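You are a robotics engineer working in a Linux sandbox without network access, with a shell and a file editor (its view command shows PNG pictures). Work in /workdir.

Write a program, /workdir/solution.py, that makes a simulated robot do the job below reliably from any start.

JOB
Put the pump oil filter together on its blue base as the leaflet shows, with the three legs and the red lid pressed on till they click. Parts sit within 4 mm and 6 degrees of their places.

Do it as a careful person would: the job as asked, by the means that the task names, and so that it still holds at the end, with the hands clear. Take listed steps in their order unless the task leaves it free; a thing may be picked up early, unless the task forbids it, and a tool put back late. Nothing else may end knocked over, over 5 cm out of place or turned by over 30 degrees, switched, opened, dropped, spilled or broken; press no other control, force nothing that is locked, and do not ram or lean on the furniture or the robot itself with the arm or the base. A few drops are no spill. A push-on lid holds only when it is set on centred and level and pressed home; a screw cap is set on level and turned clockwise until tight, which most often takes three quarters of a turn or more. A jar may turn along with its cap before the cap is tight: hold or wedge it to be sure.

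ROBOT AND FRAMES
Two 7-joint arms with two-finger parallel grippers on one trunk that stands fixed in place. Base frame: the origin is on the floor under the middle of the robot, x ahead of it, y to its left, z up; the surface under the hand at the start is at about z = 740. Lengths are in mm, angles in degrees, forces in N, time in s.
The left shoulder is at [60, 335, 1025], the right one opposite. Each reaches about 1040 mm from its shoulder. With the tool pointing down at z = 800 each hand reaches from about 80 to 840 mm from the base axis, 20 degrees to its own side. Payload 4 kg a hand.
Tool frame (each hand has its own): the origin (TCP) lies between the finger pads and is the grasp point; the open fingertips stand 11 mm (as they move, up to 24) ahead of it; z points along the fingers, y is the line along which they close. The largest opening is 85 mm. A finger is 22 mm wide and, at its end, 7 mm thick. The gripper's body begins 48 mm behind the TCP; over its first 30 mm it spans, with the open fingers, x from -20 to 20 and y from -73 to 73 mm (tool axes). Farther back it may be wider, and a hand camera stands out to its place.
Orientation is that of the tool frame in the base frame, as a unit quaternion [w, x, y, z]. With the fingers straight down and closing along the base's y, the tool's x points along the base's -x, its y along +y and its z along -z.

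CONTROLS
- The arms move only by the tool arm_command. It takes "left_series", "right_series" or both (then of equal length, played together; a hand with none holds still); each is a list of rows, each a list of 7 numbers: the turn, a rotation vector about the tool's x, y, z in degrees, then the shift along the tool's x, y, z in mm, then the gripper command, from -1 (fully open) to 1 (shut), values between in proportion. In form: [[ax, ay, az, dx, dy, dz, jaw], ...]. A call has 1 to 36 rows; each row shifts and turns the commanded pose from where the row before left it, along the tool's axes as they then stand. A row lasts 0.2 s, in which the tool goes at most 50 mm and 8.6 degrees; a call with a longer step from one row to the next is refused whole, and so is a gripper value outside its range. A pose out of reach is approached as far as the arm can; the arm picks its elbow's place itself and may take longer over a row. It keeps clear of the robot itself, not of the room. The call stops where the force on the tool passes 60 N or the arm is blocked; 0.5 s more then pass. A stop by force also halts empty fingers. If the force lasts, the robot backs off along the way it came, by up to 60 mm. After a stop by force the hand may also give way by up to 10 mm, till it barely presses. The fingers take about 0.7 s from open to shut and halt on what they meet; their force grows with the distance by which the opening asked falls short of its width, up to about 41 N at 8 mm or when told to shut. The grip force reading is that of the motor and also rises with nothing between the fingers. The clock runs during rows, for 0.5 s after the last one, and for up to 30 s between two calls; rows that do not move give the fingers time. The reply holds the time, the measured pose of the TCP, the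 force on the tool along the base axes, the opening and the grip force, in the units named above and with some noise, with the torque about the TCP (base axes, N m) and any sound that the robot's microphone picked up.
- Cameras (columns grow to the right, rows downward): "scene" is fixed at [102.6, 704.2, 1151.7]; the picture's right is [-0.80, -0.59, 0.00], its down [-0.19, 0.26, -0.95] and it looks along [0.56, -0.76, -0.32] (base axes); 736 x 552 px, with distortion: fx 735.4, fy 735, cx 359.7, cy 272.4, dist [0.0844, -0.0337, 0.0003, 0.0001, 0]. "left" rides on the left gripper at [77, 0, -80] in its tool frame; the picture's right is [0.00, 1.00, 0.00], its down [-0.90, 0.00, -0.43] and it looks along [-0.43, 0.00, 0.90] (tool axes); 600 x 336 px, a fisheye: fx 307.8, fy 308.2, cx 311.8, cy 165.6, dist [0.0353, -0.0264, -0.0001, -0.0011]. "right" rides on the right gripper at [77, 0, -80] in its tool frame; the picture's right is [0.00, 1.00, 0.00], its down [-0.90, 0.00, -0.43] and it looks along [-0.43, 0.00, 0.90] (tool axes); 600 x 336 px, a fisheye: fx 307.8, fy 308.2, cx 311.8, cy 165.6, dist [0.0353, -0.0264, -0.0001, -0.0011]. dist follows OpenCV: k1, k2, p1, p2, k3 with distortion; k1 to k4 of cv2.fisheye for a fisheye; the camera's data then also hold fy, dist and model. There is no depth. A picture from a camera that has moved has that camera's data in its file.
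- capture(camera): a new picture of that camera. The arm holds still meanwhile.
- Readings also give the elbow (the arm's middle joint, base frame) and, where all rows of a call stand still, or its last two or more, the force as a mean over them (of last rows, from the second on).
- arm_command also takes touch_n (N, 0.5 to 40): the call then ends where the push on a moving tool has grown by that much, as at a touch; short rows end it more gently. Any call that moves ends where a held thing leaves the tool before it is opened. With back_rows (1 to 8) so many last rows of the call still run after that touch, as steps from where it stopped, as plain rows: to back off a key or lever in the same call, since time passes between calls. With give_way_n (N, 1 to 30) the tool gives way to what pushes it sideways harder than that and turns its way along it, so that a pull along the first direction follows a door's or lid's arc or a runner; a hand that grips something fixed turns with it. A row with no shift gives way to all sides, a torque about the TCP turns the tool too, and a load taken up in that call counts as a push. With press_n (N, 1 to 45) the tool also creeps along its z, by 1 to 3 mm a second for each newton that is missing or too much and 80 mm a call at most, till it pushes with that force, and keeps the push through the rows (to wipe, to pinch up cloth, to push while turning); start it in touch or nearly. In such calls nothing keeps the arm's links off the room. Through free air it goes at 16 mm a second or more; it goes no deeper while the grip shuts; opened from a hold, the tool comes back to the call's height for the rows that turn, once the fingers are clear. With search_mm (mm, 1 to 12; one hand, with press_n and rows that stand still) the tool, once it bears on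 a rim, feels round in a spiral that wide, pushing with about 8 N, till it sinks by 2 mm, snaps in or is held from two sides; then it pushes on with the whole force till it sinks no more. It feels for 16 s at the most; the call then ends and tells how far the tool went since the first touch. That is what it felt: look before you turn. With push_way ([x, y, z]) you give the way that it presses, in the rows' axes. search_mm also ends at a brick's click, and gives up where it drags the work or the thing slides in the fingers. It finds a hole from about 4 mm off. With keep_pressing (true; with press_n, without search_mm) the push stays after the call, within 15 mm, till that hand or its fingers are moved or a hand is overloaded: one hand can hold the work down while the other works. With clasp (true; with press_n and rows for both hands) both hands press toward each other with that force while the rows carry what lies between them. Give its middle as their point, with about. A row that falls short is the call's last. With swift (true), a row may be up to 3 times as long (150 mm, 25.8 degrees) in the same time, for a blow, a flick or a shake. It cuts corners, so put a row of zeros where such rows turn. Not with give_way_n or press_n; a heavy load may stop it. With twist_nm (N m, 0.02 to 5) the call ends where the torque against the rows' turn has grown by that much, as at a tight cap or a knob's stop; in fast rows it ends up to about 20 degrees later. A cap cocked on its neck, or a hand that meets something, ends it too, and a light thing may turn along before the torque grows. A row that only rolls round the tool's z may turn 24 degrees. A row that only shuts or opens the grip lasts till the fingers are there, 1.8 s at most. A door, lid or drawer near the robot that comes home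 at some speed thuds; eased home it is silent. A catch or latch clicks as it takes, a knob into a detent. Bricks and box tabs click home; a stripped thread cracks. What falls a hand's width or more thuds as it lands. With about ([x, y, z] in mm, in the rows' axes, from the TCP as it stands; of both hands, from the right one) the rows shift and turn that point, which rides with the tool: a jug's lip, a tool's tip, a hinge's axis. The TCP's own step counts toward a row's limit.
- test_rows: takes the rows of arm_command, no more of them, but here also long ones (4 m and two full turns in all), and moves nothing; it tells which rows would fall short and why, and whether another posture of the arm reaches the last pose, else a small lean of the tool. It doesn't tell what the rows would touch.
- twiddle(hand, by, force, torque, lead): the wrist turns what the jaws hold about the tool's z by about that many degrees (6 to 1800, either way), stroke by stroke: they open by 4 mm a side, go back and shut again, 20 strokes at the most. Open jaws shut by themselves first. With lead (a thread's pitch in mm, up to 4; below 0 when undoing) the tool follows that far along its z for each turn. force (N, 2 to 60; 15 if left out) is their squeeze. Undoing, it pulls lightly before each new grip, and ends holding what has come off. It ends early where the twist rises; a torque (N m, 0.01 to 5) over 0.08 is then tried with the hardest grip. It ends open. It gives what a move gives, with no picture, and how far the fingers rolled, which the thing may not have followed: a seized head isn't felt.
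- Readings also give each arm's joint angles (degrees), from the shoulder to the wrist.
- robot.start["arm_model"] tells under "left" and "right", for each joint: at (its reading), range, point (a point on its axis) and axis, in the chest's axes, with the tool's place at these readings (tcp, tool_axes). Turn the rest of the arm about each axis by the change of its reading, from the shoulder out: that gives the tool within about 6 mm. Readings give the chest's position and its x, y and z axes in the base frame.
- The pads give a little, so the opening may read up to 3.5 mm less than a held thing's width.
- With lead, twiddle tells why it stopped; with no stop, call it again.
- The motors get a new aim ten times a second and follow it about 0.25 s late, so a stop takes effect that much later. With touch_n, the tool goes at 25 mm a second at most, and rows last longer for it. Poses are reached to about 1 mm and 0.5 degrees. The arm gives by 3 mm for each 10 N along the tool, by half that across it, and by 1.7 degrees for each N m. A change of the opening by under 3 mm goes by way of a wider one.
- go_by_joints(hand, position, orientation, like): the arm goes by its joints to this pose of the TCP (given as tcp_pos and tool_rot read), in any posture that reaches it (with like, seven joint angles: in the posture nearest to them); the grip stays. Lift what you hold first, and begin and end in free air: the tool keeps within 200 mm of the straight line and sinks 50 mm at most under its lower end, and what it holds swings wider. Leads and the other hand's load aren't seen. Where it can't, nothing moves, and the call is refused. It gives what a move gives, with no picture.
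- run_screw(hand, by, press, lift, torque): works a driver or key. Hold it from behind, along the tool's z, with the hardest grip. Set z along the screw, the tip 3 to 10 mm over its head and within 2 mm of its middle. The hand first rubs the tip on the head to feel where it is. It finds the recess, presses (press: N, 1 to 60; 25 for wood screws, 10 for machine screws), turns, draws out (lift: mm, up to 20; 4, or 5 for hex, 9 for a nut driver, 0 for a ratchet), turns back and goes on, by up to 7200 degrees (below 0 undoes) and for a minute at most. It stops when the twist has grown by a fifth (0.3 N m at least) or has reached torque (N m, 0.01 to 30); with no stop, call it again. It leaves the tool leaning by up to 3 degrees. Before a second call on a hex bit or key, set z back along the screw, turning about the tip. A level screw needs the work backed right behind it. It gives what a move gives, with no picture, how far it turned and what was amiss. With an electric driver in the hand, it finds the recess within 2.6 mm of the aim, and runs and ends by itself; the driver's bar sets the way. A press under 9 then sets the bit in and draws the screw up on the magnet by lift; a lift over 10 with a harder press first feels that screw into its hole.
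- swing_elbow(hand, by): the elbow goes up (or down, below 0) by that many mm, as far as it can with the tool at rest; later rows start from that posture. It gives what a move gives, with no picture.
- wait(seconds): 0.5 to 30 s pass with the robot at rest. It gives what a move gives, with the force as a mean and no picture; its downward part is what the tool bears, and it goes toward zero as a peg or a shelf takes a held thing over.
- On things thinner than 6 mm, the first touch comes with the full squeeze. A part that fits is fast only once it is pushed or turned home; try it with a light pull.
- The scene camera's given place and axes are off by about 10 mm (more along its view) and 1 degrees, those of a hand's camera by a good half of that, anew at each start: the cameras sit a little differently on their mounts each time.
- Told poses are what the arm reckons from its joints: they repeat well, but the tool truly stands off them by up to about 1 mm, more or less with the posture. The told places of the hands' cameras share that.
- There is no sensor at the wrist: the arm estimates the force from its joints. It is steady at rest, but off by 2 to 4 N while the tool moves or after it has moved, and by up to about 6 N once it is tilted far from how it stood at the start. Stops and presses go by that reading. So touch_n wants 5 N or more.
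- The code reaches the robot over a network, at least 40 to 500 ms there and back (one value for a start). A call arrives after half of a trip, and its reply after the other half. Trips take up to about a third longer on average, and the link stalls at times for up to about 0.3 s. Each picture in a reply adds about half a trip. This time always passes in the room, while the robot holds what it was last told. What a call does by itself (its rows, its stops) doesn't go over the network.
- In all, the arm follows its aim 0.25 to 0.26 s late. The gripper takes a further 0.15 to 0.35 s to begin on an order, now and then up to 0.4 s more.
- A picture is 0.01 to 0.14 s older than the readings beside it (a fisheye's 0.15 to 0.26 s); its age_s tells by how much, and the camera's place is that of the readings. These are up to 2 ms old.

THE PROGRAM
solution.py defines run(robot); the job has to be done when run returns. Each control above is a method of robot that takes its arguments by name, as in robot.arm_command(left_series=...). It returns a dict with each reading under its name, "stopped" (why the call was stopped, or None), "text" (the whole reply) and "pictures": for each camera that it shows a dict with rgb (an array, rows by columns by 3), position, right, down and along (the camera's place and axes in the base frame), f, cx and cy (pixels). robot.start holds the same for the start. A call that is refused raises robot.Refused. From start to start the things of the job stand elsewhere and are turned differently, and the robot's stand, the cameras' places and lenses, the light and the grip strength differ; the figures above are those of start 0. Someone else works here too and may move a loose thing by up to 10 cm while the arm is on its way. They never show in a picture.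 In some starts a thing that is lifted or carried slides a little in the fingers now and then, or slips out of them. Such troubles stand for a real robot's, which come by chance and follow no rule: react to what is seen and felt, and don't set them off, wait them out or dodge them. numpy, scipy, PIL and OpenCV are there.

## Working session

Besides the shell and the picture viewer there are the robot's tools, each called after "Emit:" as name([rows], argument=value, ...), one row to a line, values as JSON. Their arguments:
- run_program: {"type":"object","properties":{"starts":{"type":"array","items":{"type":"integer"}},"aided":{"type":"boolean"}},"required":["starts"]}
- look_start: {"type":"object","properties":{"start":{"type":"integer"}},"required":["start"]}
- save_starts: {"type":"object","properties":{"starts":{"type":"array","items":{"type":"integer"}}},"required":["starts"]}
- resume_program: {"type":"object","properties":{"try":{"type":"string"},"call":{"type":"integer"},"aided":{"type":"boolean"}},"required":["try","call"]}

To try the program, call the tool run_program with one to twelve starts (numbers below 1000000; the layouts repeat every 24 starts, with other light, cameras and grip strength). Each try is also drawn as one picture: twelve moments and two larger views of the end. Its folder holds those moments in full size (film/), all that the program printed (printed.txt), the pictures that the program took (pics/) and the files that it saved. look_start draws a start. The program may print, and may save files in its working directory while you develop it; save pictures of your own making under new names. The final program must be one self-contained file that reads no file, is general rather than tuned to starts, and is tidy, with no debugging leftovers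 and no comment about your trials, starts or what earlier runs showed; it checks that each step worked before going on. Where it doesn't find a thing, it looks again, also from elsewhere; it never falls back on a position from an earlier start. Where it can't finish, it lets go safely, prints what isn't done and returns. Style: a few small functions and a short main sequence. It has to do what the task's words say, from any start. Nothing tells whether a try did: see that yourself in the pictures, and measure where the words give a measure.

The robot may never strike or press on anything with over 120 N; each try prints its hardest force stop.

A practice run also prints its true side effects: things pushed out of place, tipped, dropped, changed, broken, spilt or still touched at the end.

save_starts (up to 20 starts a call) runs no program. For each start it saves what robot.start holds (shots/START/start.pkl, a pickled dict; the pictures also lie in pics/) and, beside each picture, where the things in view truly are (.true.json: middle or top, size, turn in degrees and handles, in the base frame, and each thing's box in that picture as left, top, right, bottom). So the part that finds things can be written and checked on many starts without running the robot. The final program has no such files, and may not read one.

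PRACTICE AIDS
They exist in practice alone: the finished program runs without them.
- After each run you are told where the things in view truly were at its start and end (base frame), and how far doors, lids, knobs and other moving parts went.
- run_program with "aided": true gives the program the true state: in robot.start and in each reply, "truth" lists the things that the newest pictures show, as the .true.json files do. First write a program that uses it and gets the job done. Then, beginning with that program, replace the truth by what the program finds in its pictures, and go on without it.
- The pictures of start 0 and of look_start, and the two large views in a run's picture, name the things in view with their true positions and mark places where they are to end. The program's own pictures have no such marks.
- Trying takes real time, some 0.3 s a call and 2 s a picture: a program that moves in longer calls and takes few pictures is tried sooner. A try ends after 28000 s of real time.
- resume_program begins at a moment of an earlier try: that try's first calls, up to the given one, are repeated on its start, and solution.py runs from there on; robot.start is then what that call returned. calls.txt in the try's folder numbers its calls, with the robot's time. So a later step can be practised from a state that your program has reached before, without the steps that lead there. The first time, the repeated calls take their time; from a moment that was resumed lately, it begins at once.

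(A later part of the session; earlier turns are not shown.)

```bash
cd /workdir && cat src/see.py
```

```text
# ---------------------------------------------------------------- seeing

def fingertip(gap):
    """How far the fingertips stand ahead of the TCP."""
    return np.interp(gap, (0, 28, 44, 60, 85), (24.3, 23.8, 22, 19, 11))


class View:
    """One picture of a hand's camera, in a log colour space whose origin is the table's wood."""

    def __init__(self, picture, tool, gap, mount, wood=None):
        self.picture, self.tool, self.gap, self.mount = picture, tool, gap, mount
        light = np.log(cv2.GaussianBlur(picture['rgb'].astype(np.float32), (0, 0), 0.7) + 20)
        colour = light @ np.float32([[1 / 3, 1, 0.5], [1 / 3, -1, 0.5], [1 / 3, 0, -1]])
        height, width = colour.shape[:2]
        self.wood = np.median(colour[:height * 2 // 3, width // 4:-width // 4], (0, 1)) if wood is None else wood
        self.colour = colour - self.wood
        gx, gy = (cv2.Sobel(colour, -1, *d, scale=1 / 8) for d in ((1, 0), (0, 1)))
        self.tensor = np.dstack([(a * b).sum(2) for a, b in ((gx, gx), (gx, gy), (gy, gy))])
        self.blurred = 0, self.tensor
        self.open, self.fresh, self.before = self.unhidden(), np.ones((height, width), np.float32), None

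    @property
    def camera(self):
        return self.tool @ self.mount

    def project(self, P):
        """Pixels of points that are given in the camera's frame."""
        p = self.picture
        r = np.hypot(P[..., 0], P[..., 1]) + 1e-9
        t = np.minimum(np.arctan2(r, P[..., 2]), 1.4)
        bent = t * np.polyval([*p['dist'][::-1], 1], t * t) / r
        return P[..., :2] * bent[..., None] * (p['f'], p['fy']) + (p['cx'], p['cy'])

    def pixels(self, P):
        return self.project(at(inv(self.camera), P))

    def unhidden(self):
        """Mask of the pixels that the hand's own fingers leave free."""
        mask = np.zeros(self.colour.shape[:2], np.uint8)
        mask[3:-3, 3:-3] = 1
        links = [[(x, out, back) for x in (-wide, wide) for out in outs for back in backs] for wide, outs, backs in (
            (11, (0, 7.5), (0, 38)), (8, (6, 14), (6, 44)), (14, (4, 30), (44, 56)), (19, (-1, 38), (54, 70)))]
        for side in (-1, 1):
            for link in links:
                P = np.array(link) * (1, side, -1) + (0, side * self.gap / 2, fingertip(self.gap))
                pixels = self.project(at(inv(self.mount), (P[:, None] + P) / 2))
                cv2.fillConvexPoly(mask, cv2.convexHull(np.round(pixels.reshape(-1, 2)).astype(np.int32)), 0)
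        return cv2.erode(mask, np.ones((3, 3))).astype(np.float32)

    def without(self, things):
        """This view with the things blanked out."""
        view = copy(self)
        for name, T in things:
            x, y = np.round(self.pixels(at(T, BODIES[name]))).astype(int).T
            mask, span = np.ones_like(self.open), int(1200 / norm(self.camera[:3, 3] - middle(name, T))) | 1
            mask[np.clip(y, 0, mask.shape[0] - 1), np.clip(x, 0, mask.shape[1] - 1)] = 0
            view.open = view.open * cv2.dilate(cv2.erode(mask, np.ones((span + 2,) * 2)), np.ones((span,) * 2))
        return view

    def news(self):
        """This view with only those colours and edges left that the first picture from this place didn't have."""
        view, pixels = copy(self), np.indices(self.open.shape)[::-1].transpose(1, 2, 0)
        slope = (pixels - (self.picture['cx'], self.picture['cy'])) / self.picture['f']
        angle = norm(slope, axis=2, keepdims=True)
        P = at(self.camera, 400 * np.dstack([slope * np.sinc(angle / np.pi), np.cos(angle)]))
        old = self.sample(self.before.colour, pixels + self.before.pixels(P) - self.pixels(P))
        now = self.colour - np.median(self.colour - old, (0, 1))
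        change = now - np.clip(now, cv2.erode(old, np.ones((2, 2))), cv2.dilate(old, np.ones((2, 2))))
        change = norm(cv2.GaussianBlur(change, (0, 0), 1) / np.float32([0.12, 0.03, 0.05]), axis=2)
        view.fresh = cv2.dilate(np.clip(2 * change - 1, 0, 1), np.ones((5, 5)))
        view.tensor = self.tensor * view.fresh[..., None] ** 2
        view.blurred = 0, view.tensor
        return view

    def sample(self, image, pixels, how=cv2.INTER_LINEAR):
        flat = pixels.reshape(-1, pixels.shape[-2], 2).astype(np.float32)
        return cv2.remap(image, flat, None, how).reshape(*pixels.shape[:-1], *image.shape[2:])

    def shows(self, P):
        return self.sample(self.open, self.pixels(P))

    def likeness(self, name, P):
        """From 0 to 1: how well the colours at these points suit the part; with no name, anything but wood."""
        colour, fresh = (self.sample(image, self.pixels(P)) for image in (self.colour, self.fresh))
        foreign = fresh * (1 - np.exp(-((colour[..., 1:] / (0.05, 0.11)) ** 2).sum(-1) ** 2))
        if name is None:
            return foreign
        return foreign * np.exp(-(((colour - TINTS[name][:3]) / TINTS[name][3:]) ** 2).sum(-1) / 6)

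    def outline(self, name, T, others=(), every=1):
        """Points and directions, in the part's frame, of those edges that this view would show."""
        eye = at(inv(T), self.camera[:3, 3])
        points, ways = (np.vstack(a)[::every] for a in zip(*[piece.edges(eye, T[2, :3]) for piece in SHAPES[name]]))
        sight = (eye - points) / norm(eye - points, axis=1)[:, None]
        rays = points[:, None] + np.r_[0.6, 1:30:1.5, 30:200:3][:, None] * sight[:, None]
        shown = np.ones(len(points), bool)
        for other, O in [(name, T), *others]:
            local = at(inv(O) @ T, rays[shown])
            shown[shown] = ~np.any([piece.holds(local) for piece in SHAPES[other] if not piece.clear], axis=(0, 2))
        shown[0] = True
        return points[shown], ways[shown]

    def trace(self, T, points, ways):
        """Pixels of edge points and the edges' normals there, for one pose or a stack of them."""
        C = inv(self.camera) @ T
        R = np.swapaxes(C[..., :3, :3], -1, -2)
        P = points @ R + C[..., None, :3, 3]
        pixels = self.project(P)
        along = self.project(P + 0.1 * ways @ R) - pixels
        return pixels, along[..., ::-1] * (-1, 1) / (norm(along, axis=-1, keepdims=True) + 1e-9)

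    def contrast(self, pixels, normals, blur):
        """From 0 to 1: how clearly the picture has an edge of that direction at those pixels."""
        if blur != self.blurred[0]:
            self.blurred = blur, cv2.GaussianBlur(self.tensor, (0, 0), blur) if blur else self.tensor
        a, b, c = np.moveaxis(self.sample(self.blurred[1], pixels), -1, 0)
        x, y = normals[..., 0], normals[..., 1]
        across = a * x * x + 2 * b * x * y + c * y * y
        return np.maximum(2 * across - a - c, 0) / (a + c + 0.02 ** 2)

    def nearest_edges(self, pixels, normals, reach):
        """Signed distances to the picture's edges along the normals, and weights for them."""
        s = np.arange(-2 * reach - 1, 2 * reach + 1.01, 0.5)
        profile = self.sample(self.colour, pixels[:, None] + s[:, None] * normals[:, None], cv2.INTER_CUBIC)
        slope = norm(profile[:, 2:] - profile[:, :-2], axis=2)
        before, here, after = slope[:, :-2], slope[:, 1:-1], slope[:, 2:]
        clear = here ** 2 / (here ** 2 + 0.04 ** 2) * (here >= before) * (here > after)
        best = np.arange(len(pixels)), (clear * here ** 0.3 * np.exp(-0.5 * (s[2:-2] / reach) ** 2)).argmax(1)
        shift = s[2:-2] + 0.25 * np.clip((before - after) / (before - 2 * here + after - 1e-9), -2, 2)
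        return shift[best], clear[best] * self.sample(self.open, pixels[None])[0]


LEVEL = (20, 20, 0.01, 0.01, 0.01, 20)
FREE = (20, 20, 20, 10, 10, 10)


def refine(name, T, views, slack, others=(), frame=None):
    """Fit a part's pose to the edges in the views; slack is the doubt about it along and about the frame's axes."""
    frame = pose(middle(name, T)) if frame is None else frame
    local, slack, x = inv(frame) @ T, np.array(slack, float), np.zeros(6)
    for turn, reach in enumerate((3, 2, 2, 1.5, 1, 1)):
        poses = np.array([frame @ pose(y[:3], y[3:]) @ local for y in x + np.eye(7, 6, -1) * 0.01])
        if turn % 3 == 0:
            outlines = [v.outline(name, poses[0], others) for v in views]
        H, g = np.diag(slack ** -2), -x / slack ** 2
        for view, outline in zip(views, outlines):
            pixels, normals = view.trace(poses, *outline)
            miss, weight = view.nearest_edges(pixels[0], normals[0], reach)
            weight /= (1 + (miss / reach) ** 2) ** 2
            J = ((pixels[1:] - pixels[0]) * normals[0]).sum(2) / 0.01
            H, g = H + J * weight @ J.T, g + J @ (weight * miss)
        x = x + np.linalg.solve(H, g)
    return frame @ pose(x[:3], x[3:]) @ local


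def match(name, poses, views, others=(), coarse=0):
    """For poses near each other: how far the views bear out the part's outline and colour, give or take coarse mm."""
    T = poses[len(poses) // 2]
    core = np.einsum('nij,kj->nki', poses[:, :3, :3], swatch(name, T)) + poses[:, None, :3, 3]
    edges, colours = [], []
    for view in views:
        pixels, normals = view.trace(poses, *view.outline(name, T, others, 3 if coarse else 1))
        blur = round(coarse * view.picture['f'] / norm(view.camera[:3, 3] - middle(name, T)))
        edges.append((view.contrast(pixels, normals, blur), view.sample(view.open, pixels)))
        colours.append((view.likeness(name, core), view.shows(core)))
    edge, colour = ((unseen + sum((a * b).sum(1) for a, b in c)) / (5 + sum(b.sum(1) for a, b in c))
                    for c, unseen in ((edges, 0), (colours, 2)))
    lone_band = name == 'leg' and abs(T[2, 2]) < 0.5
    return edge * np.clip(0.4 + 1.5 * colour, 0, 1) * (edge if lone_band else 1 / FAINT.get(name, 1))


CELL = 2
GRID = np.mgrid[180:960:CELL, -560:560:CELL].transpose(1, 2, 0).astype(float)


def cells(P):
    index = np.round((P[..., :2] - GRID[0, 0]) / CELL).astype(int)
    return tuple(np.clip(index[..., k], 0, GRID.shape[k] - 1) for k in (0, 1))


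def guesses(name, rest, views, clutter, count=6):
    """Rough poses like rest, where the part's footprint covers most of its colour and little of it lies around."""
    grid, tilt = GRID[::2, ::2], round(tilt_of(rest))
    P = np.dstack([grid, np.full(grid.shape[:2], at(rest, swatch(name, rest))[:, 2].mean())])
    seen = [v.shows(P) for v in views]
    like = sum(v.likeness(name, P) * s for v, s in zip(views, seen)) / (sum(seen) + 0.3)
    turns = [spin(a) @ rest for a in range(0, 1 if name in ROUND and tilt % 180 == 0 else 360, 6)]
    fits = []
    for T in turns:
        footprint = np.zeros((81, 81))
        footprint[tuple(np.round(at(T, CORES[name])[:, :2] / (2 * CELL) + 40).astype(int).T)] = 1
        tight, wide = (cv2.GaussianBlur(footprint / footprint.sum(), (0, 0), blur) for blur in (0.7, 4))
        fits.append(cv2.filter2D(like, -1, tight - wide, borderType=cv2.BORDER_CONSTANT))
    peaks = np.where(fits == ndimage.maximum_filter(fits, 7, mode='wrap'), fits, 0) * (clutter[::2, ::2] == 0)
    best = np.unravel_index(np.argsort(-peaks.ravel())[:count], peaks.shape)
    return [pose((*grid[i, j], 0)) @ turns[k] for k, i, j in zip(*best)]


def sweep(name, T, views, others=(), step=3):
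    """The best pose on a grid of level shifts."""
    shifts = np.arange(-4, 5) * step
    poses = np.array([pose((x, y, 0)) @ T for x in shifts for y in shifts])
    return poses[match(name, poses, views, others, coarse=0.6 * step).argmax()]


def best_of(name, poses, views, others=(), handicap=0):
    """Score and pose of the best fit; all but the first have to win by the handicap."""
    scores = np.array([match(name, T[None], views, others)[0] for T in poses])
    best = np.argmax(scores + handicap * (np.arange(len(poses)) == 0))
    return scores[best], poses[best]


def recheck(name, T, views, others=()):
    """Score and fitted pose of a part that is expected at about T."""
    starts = T, sweep(name, T, views, others, 1), sweep(name, sweep(name, T, views, others), views, others, 1)
    return best_of(name, [refine(name, X, views, LEVEL, others) for X in starts], views, others, 0.01)


def grope(name, T, views, others):
    """The best fit near T at any height and slant."""
    scatter = np.random.default_rng(0).normal(size=(601, 6)) * (6, 6, 6, 10, 10, 10)
    scatter[300] = 0
    for spread in (1, 0.7, 0.4):
        centre = pose(middle(name, T))
        tries = np.array([centre @ pose(x[:3], x[3:]) @ inv(centre) @ T for x in spread * scatter])
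        tries[:, 2, 3] = np.maximum(tries[:, 2, 3], TABLE - (tries[:, 2, :3] @ BODIES[name][::9].T).min(1))
        best = np.argsort(-match(name, tries, views, others, coarse=2.5 * spread))[:3]
        fits = [refine(name, X, views, FREE, others) for X in tries[best]]
        T = best_of(name, [T, *[X for X in fits if has_room(name, X, others)]], views, others)[1]
    return T


def settle(name, T, views, others=()):
    """Score and fitted pose of a part near T: as it rests on the table, unless it clearly lies on another one."""
    fit, T = recheck(name, T, views, others)
    footprint = cKDTree(at(T, BODIES[name][::9])[:, :2])
    if not any(footprint.query(at(O, BODIES[other][::9])[:, :2], distance_upper_bound=5)[0].min() < 5 for other, O in others):
        return fit, T
    fits = [T, recheck(name, up(10) @ T, views, others)[1]]
    fit, T = best_of(name, fits, views, others, 0.03)
    return best_of(name, [T, grope(name, T, views, others)], views, others, 0.05) if 0.3 < fit < 0.8 else (fit, T)


def likeliest(fits):
    """The best of some scores and poses; a part on its head hides edges that it shows upright, so it has to win clearly."""
    return max(fits, key=lambda f: f[0] - 0.12 * (tilt_of(f[1]) > 150), default=(0, None))


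def fit_leg(T, views, relief):
    """Score and pose of a fallen leg near T, either way round, where its colour stands out best from what is beside it."""
    z, out, side = (a.ravel() for a in np.meshgrid(np.arange(-60, 61, 3), (-3, -1.5, 1.5, 3), (-1, 1)))
    radius = np.where(z < 45, 8, 4)
    flanks, underside = np.c_[0 * z, (radius + out) * side, z], np.c_[radius, 0 * z, z]

    def placed(start, across, along, swing, slope):
        X = start @ pose((along, across, 0), (0, 0, swing)) @ tip_over(slope)
        return up(relief.overlap(X[None], underside)[0, 0]) @ X

    def misfit(x, start):
        X = placed(start, *x)
        return 2 * np.mean([v.likeness('leg', at(X, flanks)) * np.sign(out) for v in views]) + 0.005 * (X[2, 3] - TABLE - 8)

    fits = []
    for way in (T[:3, 2], -T[:3, 2]):
        start = pose(at(T, (0, 0, 61)), (0, 0, np.degrees(np.arctan2(way[1], way[0]))))
        bounds = (-8, 8), (-28, 28), (-8, 8), np.degrees(np.arccos(way[2])) + np.array([-14, 14])
        best = differential_evolution(misfit, bounds, (start,), maxiter=35, popsize=12, tol=0, seed=0, polish=False)
        fits.append((-best.fun, placed(start, *best.x) @ up(-61)))
    return max(fits, key=lambda f: f[0])


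def detect(name, views, others=(), clutter=np.zeros(GRID.shape[:2])):
    """Score and pose of the best fit of a part anywhere on the table."""
    found, rests = [], [resting(name, tilt) for tilt in TILTS.get(name, (0,))]
    for rest in [up(11) @ rests[0]] * (name == 'leg') + rests:
        rough = []
        for T in guesses(name, rest, views, clutter):
            near = [v for v in views if v.shows(at(T, CORES[name][:60])).mean() > 0.3]
            if near and not claimed(name, T, others):
                T = refine(name, sweep(name, T, near), near, LEVEL)
                rough.append((best_of(name, [T], near)[0], T, near))
        for _, T, near in sorted(rough, key=lambda r: -r[0])[:2]:
            found.append(settle(name, T, near, [(n, O) for n, O in others if norm(O[:2, 3] - T[:2, 3]) < 160]))
        if likeliest(found)[0] > 0.75 and name != 'leg':
            break
    return likeliest([(fit, T) for fit, T in found if not claimed(name, T, others)])


def in_fingers(name, T, view):
    """Score and fitted pose of a held part that was last known at T; it may have slid or swung since."""
    grip, loose = view.tool @ up(fingertip(view.gap) - 10), 1 if name in ROUND else 4
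    moves = np.array([(drop, swing) for drop in range(-10, 40) for swing in np.linspace(-5, 5, 11) * loose ** 0.7])
    poses = np.array([up(-drop) @ grip @ tip_over(swing) @ inv(grip) @ T for drop, swing in moves])
    odds = match(name, poses, [view], coarse=0.6) - 0.01 * abs(moves[:, 1]) / loose
    fits = [refine(name, X, [view], np.array((0.2, 0.1, along, 0.05, 0.1, 0.1)) * loose, frame=grip)
            for X, along in ((T, 0.2), (poses[odds.argmax()], 1))]
    return best_of(name, fits, [view], handicap=0.03)


def claimed(name, T, others):
    """Whether a like part is already known to be there."""
    return any(other == name and norm((middle(name, O) - middle(name, T))[:2]) < 12 for other, O in others)


def sight_base(view):
    """Score and pose of the base as one view has it, whose camera may be well off its told place."""
    fit, T = detect('base', [view])
    if fit < 0.3:
        return 0, T
    fits = [pose(k * (middle('base', T) - view.camera[:3, 3])) @ T for k in (-0.06, -0.03, 0, 0.03, 0.06)]
    for _ in range(2):
        fits = [refine('base', sweep('base', X, [view], step=1), [view], FREE) for X in fits]
    return best_of('base', fits, [view])


def fit_mount(views):
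    """Adjust the camera's place on the hand till the views agree on the base; tells whether they do."""
    mount, start, body = views[0].mount, views[0].mount.copy(), BODIES['base'][::150]
    sightings = [(view, at(T, body), T) for view in views for fit, T in [sight_base(view)] if fit > 0.7]
    sightings = [(view, view.pixels(P), view.shows(P)[:, None], T) for view, P, T in sightings if view.shows(P).mean() > 0.6]
    if len(sightings) < 4:
        return False

    def misfit(x):
        mount[:] = start @ pose(x[:3], x[3:6])
        P = at(pose((*x[6:8], TABLE), (0, 0, x[8])), body)
        return np.concatenate([((view.pixels(P) - seen) * shown).ravel() for view, seen, shown, _ in sightings])

    base = sightings[-1][-1]
    guess = np.r_[np.zeros(6), base[:2, 3], turn_of(base)[2]]
    x = least_squares(lambda x: np.r_[misfit(x), x[:6] / (6, 6, 6, 0.6, 0.6, 0.6)], guess, loss='soft_l1').x
    agreed = np.sqrt(np.mean(misfit(x) ** 2)) < 1
    if not agreed:
        mount[:] = start
    for view in views:
        view.open = view.unhidden()
    return agreed
```

```bash
cd /workdir && cat src/move.py
```

```text
# ---------------------------------------------------------------- room to move

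@cache
def hull(gap):
    """Points on the outside of the hand, in the tool's frame."""
    sections = (0, (0, 7), 11), (18, (8,), 11), (36, (14,), 13), (46, (22, 31), 14), (60, (31,), 20)
    fingers = [(x, side * (gap / 2 + out), fingertip(gap) - back) for back, outs, wide in sections
               for side in (-1, 1) for out in outs for x in np.linspace(-wide, wide, 5)]
    palm = [(x, y, -48) for x in (-20, 0, 20) for y in range(-48, 49, 8)]
    camera = [(x, y, z) for x, z in ((45, -62), (65, -62), (85, -66), (105, -78)) for y in range(-40, 41, 10)]
    return np.vstack([fingers, palm, camera, *[lifted(circle(50, count=22), z) for z in range(-82, -260, -14)]])


class Relief:
    """How high things stand on the table, once for each of a row of margins around them."""
    MARGINS = np.array([0, 2, 4, 6, 10, 22])

    def __init__(self, things, clutter=0):
        top = np.float32(np.zeros(GRID.shape[:2]) + clutter)
        for name, T in things:
            P = at(T, BODIES[name])
            np.maximum.at(top, cells(P), P[:, 2])
        discs = [np.uint8(np.hypot(*np.mgrid[-n:n + 1, -n:n + 1]) < n + 0.5) for n in self.MARGINS // CELL]
        self.tops = np.maximum([cv2.dilate(top, d) + min(m / 2, 3) for d, m in zip(discs, self.MARGINS)], TABLE)

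    def overlap(self, poses, body):
        """For each margin and pose: by how much the body would have to rise to be clear."""
        P = body @ np.swapaxes(poses[:, :3, :3], 1, 2) + poses[:, None, :3, 3]
        return (self.tops[(slice(None), *cells(P))] - P[..., 2]).max(2)

    def crowding(self, poses, gap):
        overlap = self.overlap(poses, hull(round(gap)))
        return (100, 30, 8, 3, 1, 0) @ np.clip(overlap / 2, 0, 1) + 20 * np.maximum(overlap[0], 0)

    def free_spot(self, near):
        room = ndimage.distance_transform_edt(self.tops[1] <= TABLE) * CELL
        handy = (abs(GRID - (560, 0)) < (150, 330)).all(2)
        merit = handy * (np.minimum(room, 100) - 0.15 * norm(GRID - near, axis=2) + 1000)
        return pose((*GRID.reshape(-1, 2)[merit.argmax()], 0))


def clutter_of(views, things):
    """Heights for whatever else covers the wood, taken to lean back from its front edge as a leaflet does."""
    P = np.dstack([GRID, np.full(GRID.shape[:2], TABLE)])
    bare = np.any([v.shows(P) * (1 - v.likeness(None, P)) > 0.5 for v in views], axis=0)
    bare = ndimage.binary_opening(bare, np.ones((11, 11)))
    covered = ~bare & (bare.cumsum(0) > 20) & (Relief(things).tops[-1] <= TABLE)
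    covered = ndimage.binary_opening(covered, np.ones((5, 5)))
    rows = np.arange(len(covered))[:, None]
    depth = (rows - np.maximum.accumulate(rows * ~covered)) * CELL
    return covered * (TABLE + np.minimum(15 + 2 * depth, 270))


# ---------------------------------------------------------------- the arms

class Mishap(Exception):
    """Things are not as they were thought to be."""


def hand(p, heading=0, pitch=0):
    """Tool pose with the fingers down; at heading 0 the camera is on the far side, and pitch swings it up."""
    return pose(p, (0, 0, heading)) @ tip_over(-pitch) @ FLIP


def heading_of(T):
    return np.degrees(np.arctan2(T[..., 1, 0] + T[..., 0, 1], T[..., 0, 0] - T[..., 1, 1]))


def camera_pose(picture):
    T = pose(picture['position'])
    T[:3, :3] = Rotation.from_matrix(np.transpose([picture[k] for k in ('right', 'down', 'along')])).as_matrix()
    return T


class Arm:
    UPPER, FORE, HAND = 421, 314, 309

    def __init__(self, robot, side):
        self.robot, self.side, self.reply = robot, side, robot.start
        self.sign = 1 if side == 'left' else -1
        self.shoulder = np.add(robot.start['chest position'], (60, 335 * self.sign, 0))
        self.told_mount = inv(self.pose) @ camera_pose(robot.start['pictures'][side])
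        self.mount, self.wood, self.jaw = self.told_mount.copy(), None, -1.0
        self.held, self.width, self.clicked = None, 0, False

    @property
    def pose(self):
        T = pose(self.reply[self.side + '_tcp_pos'])
        T[:3, :3] = Rotation.from_quat(np.roll(self.reply[self.side + '_tool_rot'], -1)).as_matrix()
        return T

    @property
    def gap(self):
        return self.reply[self.side + '_finger_gap']

    def look(self):
        picture = self.robot.capture(camera=self.side)['pictures'][self.side]
        tool = camera_pose(picture) @ inv(self.told_mount)
        tool[:3, 3] = self.pose[:3, 3]
        view = View(picture, tool, self.gap, self.mount, self.wood)
        self.wood = view.wood
        return view

    def bearing(self, T):
        return np.degrees(np.arctan2(T[..., 1, 3] - self.shoulder[1], T[..., 0, 3] - self.shoulder[0]))

    def wrist(self, T):
        return T[..., :3, 3] - self.HAND * T[..., :3, 2] - self.shoulder

    def strain(self, poses):
        """Cost of a stack of tool poses: long reach, a straight or overbent wrist, and much roll."""
        (x, y, z), (tx, ty, tz) = self.wrist(poses).T, poses[:, :3, 2].T
        out, reach = np.hypot(x, y), np.sqrt(x * x + y * y + z * z)
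        corner = np.clip((self.FORE ** 2 + reach ** 2 - self.UPPER ** 2) / (2 * self.FORE * reach), -1, 1)
        bend = np.degrees(np.arctan2(z, out) - np.arccos(corner) - np.arctan2(tz, (x * tx + y * ty) / out))
        lean = np.degrees(np.arcsin((x * ty - y * tx) / out))
        roll = abs(wrap(heading_of(poses) - self.bearing(poses)))
        excess = np.array([(reach - 680) / 20, (25 - np.hypot(np.maximum(bend, 0), lean)) / 5, (bend - 100) / 4,
                           roll / 90, (roll - 140) / 10, -self.sign * poses[:, 1, 3] / 200])
        return (np.maximum(excess, 0) ** 2).sum(0) + 1000 * ((reach < 290) | (reach > 722) | (roll > 160))

    def reachable(self, T):
        """The pose, drawn in toward the shoulder if it is too far out."""
        x, y, z = self.wrist(T)
        return pose(np.array([x, y, 0]) * min(np.sqrt(715 ** 2 - z * z) / np.hypot(x, y) - 1, 0)) @ T

    def path(self, goals, step):
        """Poses through the goals, with the wrist rolling the way round that its joint allows."""
        def coordinates(T, about):
            heading = about + wrap(heading_of(T) - about)
            return np.r_[T[:3, 3], heading, turn_of(spin(-heading) @ T @ FLIP)]

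        roll = -self.sign * self.reply[self.side + '_joint angles'][6]
        stops = [coordinates(self.pose, self.bearing(self.pose) + roll), *[coordinates(T, self.bearing(T)) for T in goals]]
        counts = [int(max(norm(d[:3]) / step, norm(d[3:]) / 7)) + 2 for d in np.diff(stops, axis=0)]
        return [pose(x[:3], (0, 0, x[3])) @ pose(turn=x[4:]) @ FLIP
                for a, b, count in zip(stops, stops[1:], counts) for x in np.linspace(a, b, count)[1:]]

    def send(self, rows, **options):
        """Play rows of turns and shifts; tells whether something stopped them."""
        rows = [[*map(float, row), self.jaw] for row in rows]
        for first in range(0, len(rows), 36):
            self.reply = self.robot.arm_command(**{self.side + '_series': rows[first:first + 36]}, **options)
            self.clicked |= 'snap' in str(self.reply.get('heard'))
            if self.reply['stopped']:
                return True
        return False

    def move(self, *goals, step=40, **options):
        poses = [self.pose, *self.path(goals, step)]
        steps = [inv(A) @ B for A, B in zip(poses, poses[1:])]
        return self.send([[*turn_of(D), *D[:3, 3]] for D in steps] + [[0] * 6] * 2, **options)

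    def rise(self, height):
        self.move(self.reachable(up(height) @ self.pose), step=20)

    def grip(self, gap):
        self.jaw = float(np.clip(1 - 2 * gap / 85, -1, 1))
        self.send([[0] * 6])

    def travel(self, goal, relief, load=None):
        """Go to the goal, or as near over it as the relief allows; a load is kept low all the way."""
        poses = np.array([self.pose, *self.path([goal], 15)])
        body = hull(self.gap) if load is None else np.r_[hull(self.gap), load]
        clear = poses[:, 2, 3] + relief.overlap(poses, body)[-1] + (40 if load is None else 32)
        apart = abs(np.arange(len(poses)) - np.arange(len(poses))[:, None])
        heights = np.maximum(clear - 20 * np.maximum(apart - 1, 0), goal[2, 3] if load is None else 0).max(1)
        if load is None:
            heights[:] = max(*heights, min(poses[0, 2, 3], goal[2, 3] + 100))
        route = [self.reachable(up(z - T[2, 3]) @ T) for z, T in zip(heights, poses)]
        end = self.reachable(up(max(clear[-1] - goal[2, 3], 0)) @ goal)
        return self.move(*(route[0], route[-1]) if load is None else route, end, step=40 if load is None else 22)

    def park(self):
        home = hand((400, 450 * self.sign, 1050))
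        if norm(self.pose - home) > 10:
            self.move(self.aloft(), home)
            self.reply = self.robot.swing_elbow(hand=self.side, by=100)

    def aloft(self):
        return self.reachable(up(max(1030 - self.pose[2, 3], 0)) @ self.pose)

    def look_from(self, T, *via):
        self.move(*via, self.reachable(T))
        return self.look()

    def facing(self, target, roll, pitch, distance):
        """Tool pose from which the camera sees the target above the fingers."""
        heading = self.bearing(pose(target)) + roll
        return hand(target - at(hand((0, 0, 0), heading, pitch) @ self.mount, (0, -0.15 * distance, distance)), heading, pitch)
```

```bash
cd /workdir && cat src/task.py
```

```text
# ---------------------------------------------------------------- planning a grasp

# Ways to hold a part: its width there, the fingertips' height over its foot, the extra opening, a cost.
HOLDS = dict(beaker=[(55, 52, 22, 0)], cup=[(54, 58, 22, 0)], lid=[(60, 2, 22, 0)], bracket=[(27, 1.5, 20, 0)],
             strainer=[(44, 3, 22, 0)], cartridge=[(44, 38, 22, 0)], spreader=[(44, 3, 22, 0)],
             leg=[(16, height, room, abs(height - 64) / 8 + 12 - room) for height in (0, 16, 32, 48, 64, 72, 80) for room in (12, 6)],
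             funnel=[(56, 40, 22, 0), (10, 1, 24, 0)])
Grasp = namedtuple('Grasp', 'tool width opening cost')
Place = namedtuple('Place', 'pose lean')
HOPELESS = 120


def grasps(name):
    """All the ways to hold a part, each with the tool's pose in the part's frame."""
    sites = [np.eye(4)] if name in ROUND else [spin(a) @ pose((52, 0, 0), (0, 0, b)) for a in PIN_ANGLES for b in (0, 180)]
    steepest = 136 if name in TILTS else 32
    for (width, height, room, cost), site, pitch in product(HOLDS[name], sites, range(-steepest, steepest + 1, 8)):
        slant = abs(np.sin(np.radians(pitch)))
        if (height > 1) == (abs(pitch) < 100) or name != 'funnel':
            for deeper in (0, 6) if slant > 0.6 else (0,):
                tool = site @ hand((0, 0, height + 11 * slant), 0, pitch) @ up(deeper - fingertip(width))
                yield Grasp(tool, width, width + room, cost + 2 * (pitch < 0) + 6 * slant ** 2 * (deeper == 0))


def easiest(arm, name, place, tool, gap, relief, since=None):
    """Cost and pose of the part for the best way to have it at a place with the tool so placed on it."""
    T = place.pose
    if name in ROUND and tilt_of(T) % 170 > 10:
        T = pose(T[:3, 3], (0, 0, np.degrees(np.arctan2(T[1, 2], T[0, 2])))) @ tip_over(tilt_of(T))
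    turned = T @ (SPINS if name in ROUND else SPINS[:1])
    turned = turned[(turned @ tool)[:, 2, 2] < -np.cos(np.radians(place.lean))]
    if not len(turned):
        return np.inf, T
    poses = turned @ tool
    cost = arm.strain(up(25) @ poses) + relief.crowding(poses, gap) + 6 * (1 - poses[:, 2, 2] ** 2) + 60 * poses[:, 2, 1] ** 2
    if since is not None:
        cost += abs(wrap(heading_of(poses) - heading_of(since))) / 60
    return cost.min(), turned[cost.argmin()]


def stopovers(part, relief, socket):
    """Places at which a part can be put down on its way, to be taken up anew."""
    free = [relief.free_spot(np.array(p)) for p in (part.pose[:2, 3], (520, 250), (520, 0), (520, -250))]
    tilts = (80,) if part.name == 'funnel' else TILTS.get(part.name, (0,))[:2]
    rests = [spin(a) @ resting(part.name, tilt) for tilt in tilts
             for a in range(0, 1 if part.name in ROUND and tilt == 0 else 360, 60)]
    places = [Place(spot @ rest, 54) for spot in free for rest in rests]
    return [Place(socket, 34)] * (part.name == 'funnel') + places


SPINS = np.array([spin(a) for a in range(0, 360, 15)])


# ---------------------------------------------------------------- the job

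class Part:
    """A piece of the kit. It belongs at a place on its host, is let go so far over that, and may need pressing."""

    def __init__(self, name, host=None, place=(0, 0, 0), drop=0, force=0):
        self.name, self.host, self.offset, self.drop, self.force = name, host, pose(place), drop, force
        self.pose, self.seated, self.pressed, self.tries, self.misses = None, False, False, 0, []

    @property
    def seat(self):
        return self.host.pose @ self.offset

    @property
    def done(self):
        return self.seated and (self.pressed or not self.force)

    @property
    def stands(self):
        return tilt_of(self.pose) < 4

    @property
    def not_at(self):
        """Mask of the places where the part has twice been sought in vain."""
        return sum(norm(GRID - place, axis=2) < 50 for place in self.misses) > 1

    def miss(self):
        self.misses.append(middle(self.name, self.pose)[:2])
        self.pose, self.seated = None, False
        raise Mishap(f'the {self.name} is not where it was')

    def is_at(self, T, shift=3.5, turn=5):
        off = inv(T) @ self.pose
        return norm(off[:3, 3]) < shift and (tilt_of(off) if self.name in ROUND else norm(turn_of(off))) < turn


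def leaflet(base):
    """The parts in the order in which the leaflet puts them on the base."""
    bracket = Part('bracket', base, (0, 0, 117))
    cup = Part('cup', bracket, (0, 0, -14))
    lid = Part('lid', cup, (0, 0, 77), force=35)
    return [Part('beaker', base, (0, 0, 11)), *[Part('leg', base, (*pin, 11), force=25) for pin in PINS], bracket, cup,
            Part('strainer', cup, (0, 0, 4), drop=81), Part('cartridge', cup, (0, 0, 14), drop=37),
            Part('spreader', cup, (0, 0, 66), drop=19), lid, Part('funnel', lid, (0, 0, 9))]


SURE, LIKELY, FAIR = 0.62, 0.5, 0.4
SURVEYS = (((470, 220, 10), (600, 200, 25), (740, 200, 25)),
           ((440, 400, 10), (720, 380, 25), (700, 30, 25), (450, 30, 10)))


class Bench:
    """What is known of the things on the table, and the looks that keep it up to date."""

    def __init__(self, robot):
        self.arms = Arm(robot, 'left'), Arm(robot, 'right')
        self.base, self.rack = Part('base'), Part('rack')
        self.parts, self.clutter, self.first_views = leaflet(self.base), np.zeros(GRID.shape[:2]), {}

    def things(self, *but):
        return [(p.name, p.pose) for p in (self.base, self.rack, *self.parts) if p.pose is not None and p not in but]

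    def around(self, part):
        return [(name, T) for name, T in self.things(part) if norm(T[:2, 3] - part.pose[:2, 3]) < 160]

    def relief(self, *but):
        return Relief(self.things(*but), self.clutter)

    def make_way(self, arm):
        for other in self.arms:
            if other is not arm:
                other.park()

    def overview(self, arm, stations):
        self.make_way(arm)
        arm.jaw = -1.0
        views = [arm.look_from(hand((x, y * arm.sign, 1040), 0, pitch), arm.aloft()) for x, y, pitch in stations]
        for station, view in zip(stations, views):
            view.before = self.first_views.setdefault((arm.side, station), view)
        return views

    def calibrate(self, arm):
        """Find how the camera really sits on the hand from looks at the base; returns an overview."""
        for stations in SURVEYS * 2:
            overview = self.overview(arm, stations)
            fit, base = max(map(sight_base, overview), key=lambda f: f[0])
            if fit > LIKELY:
                turns = (0, 25, 340), (-90, 0, 290), (0, 10, 280), (90, 0, 290)
                close = [arm.look_from(arm.facing(middle('base', base), *turn)) for turn in turns]
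                if fit_mount(overview + close):
                    return overview
        raise Mishap('the base was not found')

    def survey(self, views=()):
        """Find everything anew, and look from elsewhere for what doesn't show."""
        views, missing = list(views), [self.base, self.rack, *self.parts]
        for stations in [()] * bool(views) + list(SURVEYS):
            views += [view for arm in self.arms if stations for view in self.overview(arm, stations)]
            missing = [part for part in missing if not self.find(part, views)]
            if not missing:
                break
        if not self.clutter.any():
            self.clutter = clutter_of(views, self.things())

    def find(self, part, views):
        if part.seated or part is self.base and part.pose is not None:
            return part.seated or self.follow_base(views)
        others = self.things(part)
        if part.name == 'leg' and part.pose is None and self.rack.pose is not None:
            part.pose = self.rack.pose @ pose((*RACK_PINS[self.parts.index(part) - 1], 12))
        fit, T = (0, None) if part.pose is None else recheck(part.name, part.pose, views, others)
        part.pose = T if fit > LIKELY and not claimed(part.name, T, others) else None
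        if fit < SURE or part.pose is None:
            better, T = self.search(part, views)
            part.pose = T if part.pose is None or better > fit + 0.2 else part.pose
        return part.pose is not None

    def search(self, part, views):
        """Score and pose of a lost part; it is looked for first in what has changed since the start."""
        others, loose = self.things(part), self.things(part, self.base, self.rack)
        news = [v.news().without(loose) for v in views if v.before not in (None, v)]
        for looks, enough in ((news, FAIR), (views, LIKELY)):
            fit, T = detect(part.name, looks, others, self.clutter + part.not_at) if looks else (0, None)
            if fit > enough:
                return fit, T
        part.misses.clear()
        return 0, None

    def follow_base(self, views, held=None):
        """Bring the base's pose up to date, and with it all that is seated."""
        seated = [p for p in self.parts if p.seated]
        for mark in [p for p in seated if p.name == 'bracket'] + [self.base]:
            others = [(p.name, p.pose) for p in self.parts if p in seated and p is not mark or p is held]
            above = [thing for thing in others if middle(*thing)[2] > middle(mark.name, mark.pose)[2]]
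            fit, T = recheck(mark.name, mark.pose, [v.without(above) for v in views], others)
            if fit > (FAIR if mark.is_at(T) else SURE):
                break
        else:
            fit, T = detect('base', views, others)
            if fit < LIKELY:
                return False
        shift = T @ inv(mark.pose)
        for part in (self.base, *seated):
            part.pose = shift @ part.pose
        return True

    def confirm(self, part, view):
        """Measure a part that should be under the hand, and tell whether it is; a lying leg hardly shows from there."""
        if part.name == 'leg' and not part.stands:
            return True
        fit, T = recheck(part.name, part.pose, [view], self.around(part))
        there = fit > FAIR and part.is_at(T, 6, 10)
        part.pose = T if there else part.pose
        return there

    def close_ups(self, target, way):
        """Three looks from a row of places over the target, by the arm that gets there best."""
        rows = [(arm, np.array([arm.facing(target, (way - arm.bearing(pose(target))) % 180 - 90, pitch, 170) @ pose((0, along, 0))
                                for along in (-90, 0, 90)])) for arm in self.arms for pitch in (0, 25)]
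        arm, row = min(rows, key=lambda r: r[0].strain(r[1]).sum())
        self.make_way(arm)
        arm.jaw, views = -1.0, []
        for T in row:
            arm.travel(T, self.relief())
            views.append(arm.look())
        return views

    def look_closer(self, part):
        """Measure a part that is not upright from near by, where its two ends can be told apart."""
        spot = pose(middle(part.name, part.pose))
        views = self.close_ups(spot[:3, 3], np.degrees(np.arctan2(*part.pose[1::-1, 2])))
        fit, T = fit_leg(part.pose, views, Relief(self.things(part))) if part.name == 'leg' else (0, None)
        if fit < FAIR:
            halfway = part.pose @ up(BODIES[part.name][:, 2].max() / 2)
            ways = (part.pose, spot @ spin(180) @ inv(spot) @ part.pose, halfway @ FLIP @ inv(halfway) @ part.pose,
                    up(-spot[2, 3]) @ spot @ resting(part.name, 0))
            fit, T = likeliest([settle(part.name, T, views, self.around(part)) for T in ways])
        if fit < FAIR:
            part.miss()
        part.pose = T

    def inspect(self, arm, part):
        """Look from two sides whether the part sits in its place."""
        first = arm.look()
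        views = [first, arm.look_from(pose(90 * arm.pose[:3, 1] * np.sign(arm.sign * arm.pose[1, 1]) + (0, 0, 60)) @ arm.pose)]
        self.follow_base(views)
        part.pose, others = part.seat, self.around_seat(part)
        fits = [refine(part.name, up(z) @ part.seat, views, (2, 2, 3, 0.5, 0.5, 1), others) for z in (0, 4, 8, 14)]
        fit, part.pose = best_of(part.name, fits, views, others, 0.03)
        seen = fit > FAIR and part.pose[2, 3] > part.seat[2, 3] - 4
        part.seated = seen and part.is_at(part.seat, 7 if part.drop or part.force and not part.pressed else 3.5)
        part.pose = part.pose if seen else None

    def look_at_seat(self, part):
        """See whether a part that shows nowhere else has got into its place."""
        arm = self.arms[int(part.seat[1, 3] < 0)]
        self.make_way(arm)
        arm.travel(hand(part.seat[:3, 3] + (0, 0, 120)), self.relief())
        self.inspect(arm, part)

    def around_seat(self, part):
        return [(p.name, p.pose) for p in (self.base, *self.parts) if p is self.base or p.seated and p is not part]

    def in_the_way(self, part):
        """A loose part that rests on this one, overhangs it or takes up its seat."""
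        for other in self.parts:
            if other is not part and not other.seated and other.pose is not None and other.tries < 3:
                relief = Relief([(other.name, other.pose)])
                above = middle(other.name, other.pose)[2] > middle(part.name, part.pose)[2]
                for T in [part.seat] + [part.pose] * int(above):
                    body = BODIES[part.name][at(T, BODIES[part.name])[:, 2] > TABLE - 1]
                    if relief.overlap(T[None], body)[2 if other.name == 'funnel' else 0, 0] > 3:
                        return other


def plan(bench, part, goal):
    """Arm, grasp, the part's pose as grasped, and place for the first carry on the cheapest way to the goal.

    With no goal, the part is only to be set aside."""
    here, there = bench.relief(), bench.relief(part)
    options = list(product(bench.arms, grasps(part.name)))
    whim = np.random.default_rng(part.tries).uniform(0, min(2 * part.tries - 2, 8), len(options))

    def costs(place):
        return np.array([easiest(arm, part.name, place, g.tool, g.width + 12, there)[0] + g.cost / 2 for arm, g in options])

    picks = [easiest(arm, part.name, Place(part.pose, 54), g.tool, g.opening, here) for arm, g in options]
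    first = np.array([cost + g.cost / 2 for (cost, T), (arm, g) in zip(picks, options)]) + whim
    places, table = [goal] * bool(goal), [costs(goal)] if goal else []
    rest = np.zeros(len(places))
    if not goal or (first + table[0]).min() > 30:
        places += stopovers(part, there, bench.rack.pose @ pose((*SOCKET, 12.7)))
        table = np.array(table + [costs(place) for place in places[len(table):]])
        hops = (table[:, None] + table).min(2) + 20
        rest = np.array([1000.0 * (p is not goal) if goal else 20.0 * (tilt_of(p.pose) > 10) for p in places])
        for _ in range(2):
            rest = np.minimum(rest, (hops + rest).min(1))
    total = first + table + rest[:, None]
    place, option = np.unravel_index(total.argmin(), total.shape)
    if (first + table)[place, option] > HOPELESS * part.tries:
        raise Mishap(f'there is no way to take the {part.name}')
    return *options[option], picks[option][1], places[place]


def take(bench, arm, part, grasp):
    """Close the hand on the part, after seeing from above and from between the fingers that it is there."""
    bench.make_way(arm)
    arm.jaw = max(1 - 2 * grasp.opening / 85, -1)
    arm.travel(up(60) @ part.pose @ grasp.tool, bench.relief())
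    if not bench.confirm(part, arm.look()):
        part.miss()
    goal = part.pose @ grasp.tool
    if arm.move(arm.reachable(up(45) @ goal), up(20) @ goal, goal, step=5, touch_n=8):
        raise Mishap(f'the hand met something on its way to the {part.name}')
    if not bench.confirm(part, arm.look()) and part.stands:
        raise Mishap(f'the {part.name} is not between the fingers')
    if not part.is_at(arm.pose @ inv(grasp.tool), 1.2, 3):
        arm.move(part.pose @ grasp.tool, step=2, touch_n=8)
    arm.grip(0)
    if abs(arm.gap - grasp.width) > 5:
        raise Mishap(f'the fingers missed the {part.name}')
    held = inv(arm.pose) @ part.pose
    arm.held, arm.width, arm.clicked = pose((0, -(held @ grasp.tool)[1, 3], 0)) @ held, arm.gap, False


def watch(arm, part):
    """See how the part now sits in the fingers; a leg only mirrors them, so its slide is left to the touch."""
    view = arm.look()
    if arm.gap < 0.9 * arm.width:
        raise Mishap(f'the {part.name} slipped out')
    part.pose = view.tool @ arm.held
    if part.name != 'leg':
        part.pose = in_fingers(part.name, part.pose, view)[1]
        arm.held = inv(view.tool) @ part.pose
    return view


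def bring(bench, arm, part, where):
    """Carry the part to just over the place that where() gives, checking both by eye; returns the aim.

    There is no aim if the base has gone."""
    for turn in range(6):
        relief = bench.relief(part)
        aim = easiest(arm, part.name, where(), inv(arm.held), arm.gap + 12, relief, arm.pose)[1]
        off = at(arm.pose @ arm.held, BODIES[part.name][::20]) - at(aim, BODIES[part.name][::20])
        if turn and abs(off[:, :2]).max() < 2.5:
            break
        arm.travel(aim @ inv(arm.held), relief, at(arm.held, BODIES[part.name][::7]))
        view = watch(arm, part)
        if norm(aim[:2, 3] - bench.base.pose[:2, 3]) < 70:
            if not bench.follow_base([view], part):
                return None
            if part.host is not bench.base and part.host.seated:
                part.host.pose = refine(part.host.name, part.host.pose, [view], (0.2, 0.2, 0.01, 0.01, 0.01, 0.01), bench.around(part.host))
    return aim


def lower(arm, part, aim, touch, feel):
    """Lower the part to the aim, or with touch till it bears; tells whether it got there."""
    def short():
        return (arm.pose @ arm.held - aim)[2, 3]

    goal, on_table = aim @ inv(arm.held), at(aim, BODIES[part.name])[:, 2].min() < TABLE + 1
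    arm.move(up(short() - 3) @ goal, step=5)
    arm.move(up(-20 * touch) @ goal, step=3, touch_n=8)
    for last in (False, True):
        if short() > 2.5 and not arm.clicked:
            watch(arm, part)
        if arm.clicked or short() < (33 if on_table else 6 if part.force else 3):
            return True
        if last or not (feel or part.name == 'leg'):
            return False
        arm.send([[0] * 6] * 3, press_n=part.force or 10, search_mm=4, push_way=[float(c) for c in -arm.pose[2, :3]])


def put(bench, arm, part, where, touch=True):
    """Get the held part to the place that where() gives; tells whether that worked."""
    for attempt in range(3):
        aim = bring(bench, arm, part, where)
        if aim is None:
            break
        if lower(arm, part, aim, touch, attempt > 0):
            part.pose = aim
            return True
    return False


def shift(bench, part, to_seat):
    """Carry a part once: to its seat, or else to a place on the way there or out of the way."""
    def seat():
        return Place(up(part.drop) @ part.seat, 34)

    part.tries += 1
    if not part.stands and not part.seated:
        bench.look_closer(part)
    goal = seat() if to_seat else None
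    arm, grasp, part.pose, place = plan(bench, part, goal)
    start, home = Place(part.pose, 54), place is goal
    try:
        take(bench, arm, part, grasp)
        if not (part.seated or put(bench, arm, part, seat if home else lambda: place, not (home and part.drop))):
            put(bench, arm, part, lambda: start)
            raise Mishap(f'the {part.name} did not go into its place')
        if home and part.force:
            if not arm.clicked:
                arm.move(up(-20) @ arm.pose, step=2, touch_n=part.force)
            part.pressed = arm.clicked or part.seated
    finally:
        arm.grip(max(grasp.width + 12, arm.gap))
        arm.rise(70)
        if home and norm((arm.pose @ inv(grasp.tool) - part.seat)[:2, 3]) < 40:
            bench.inspect(arm, part)


def assemble(bench, part):
    """Get one part seated, through whatever goes amiss on the way."""
    for _ in range(12):
        try:
            if any(p.pose is None for p in (part, bench.base, bench.rack)):
                raise Mishap(f'the {part.name} has to be looked for')
            other = None if part.seated else bench.in_the_way(part)
            shift(bench, other or part, other is None)
        except Mishap as mishap:
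            print(mishap)
            bench.survey()
            if part.pose is None and bench.base.pose is not None:
                bench.look_at_seat(part)
        if part.done:
            return True
    return False


def run(robot):
    bench = Bench(robot)
    try:
        bench.survey([view for arm in bench.arms for view in bench.calibrate(arm)])
        all(assemble(bench, part) for part in bench.parts)
    except (Mishap, robot.Refused) as mishap:
        print(mishap)
    bench.make_way(None)
    undone = [part.name for part in bench.parts if not part.done]
    print('Not done: ' + ', '.join(undone) if undone else 'The filter is put together.')
```

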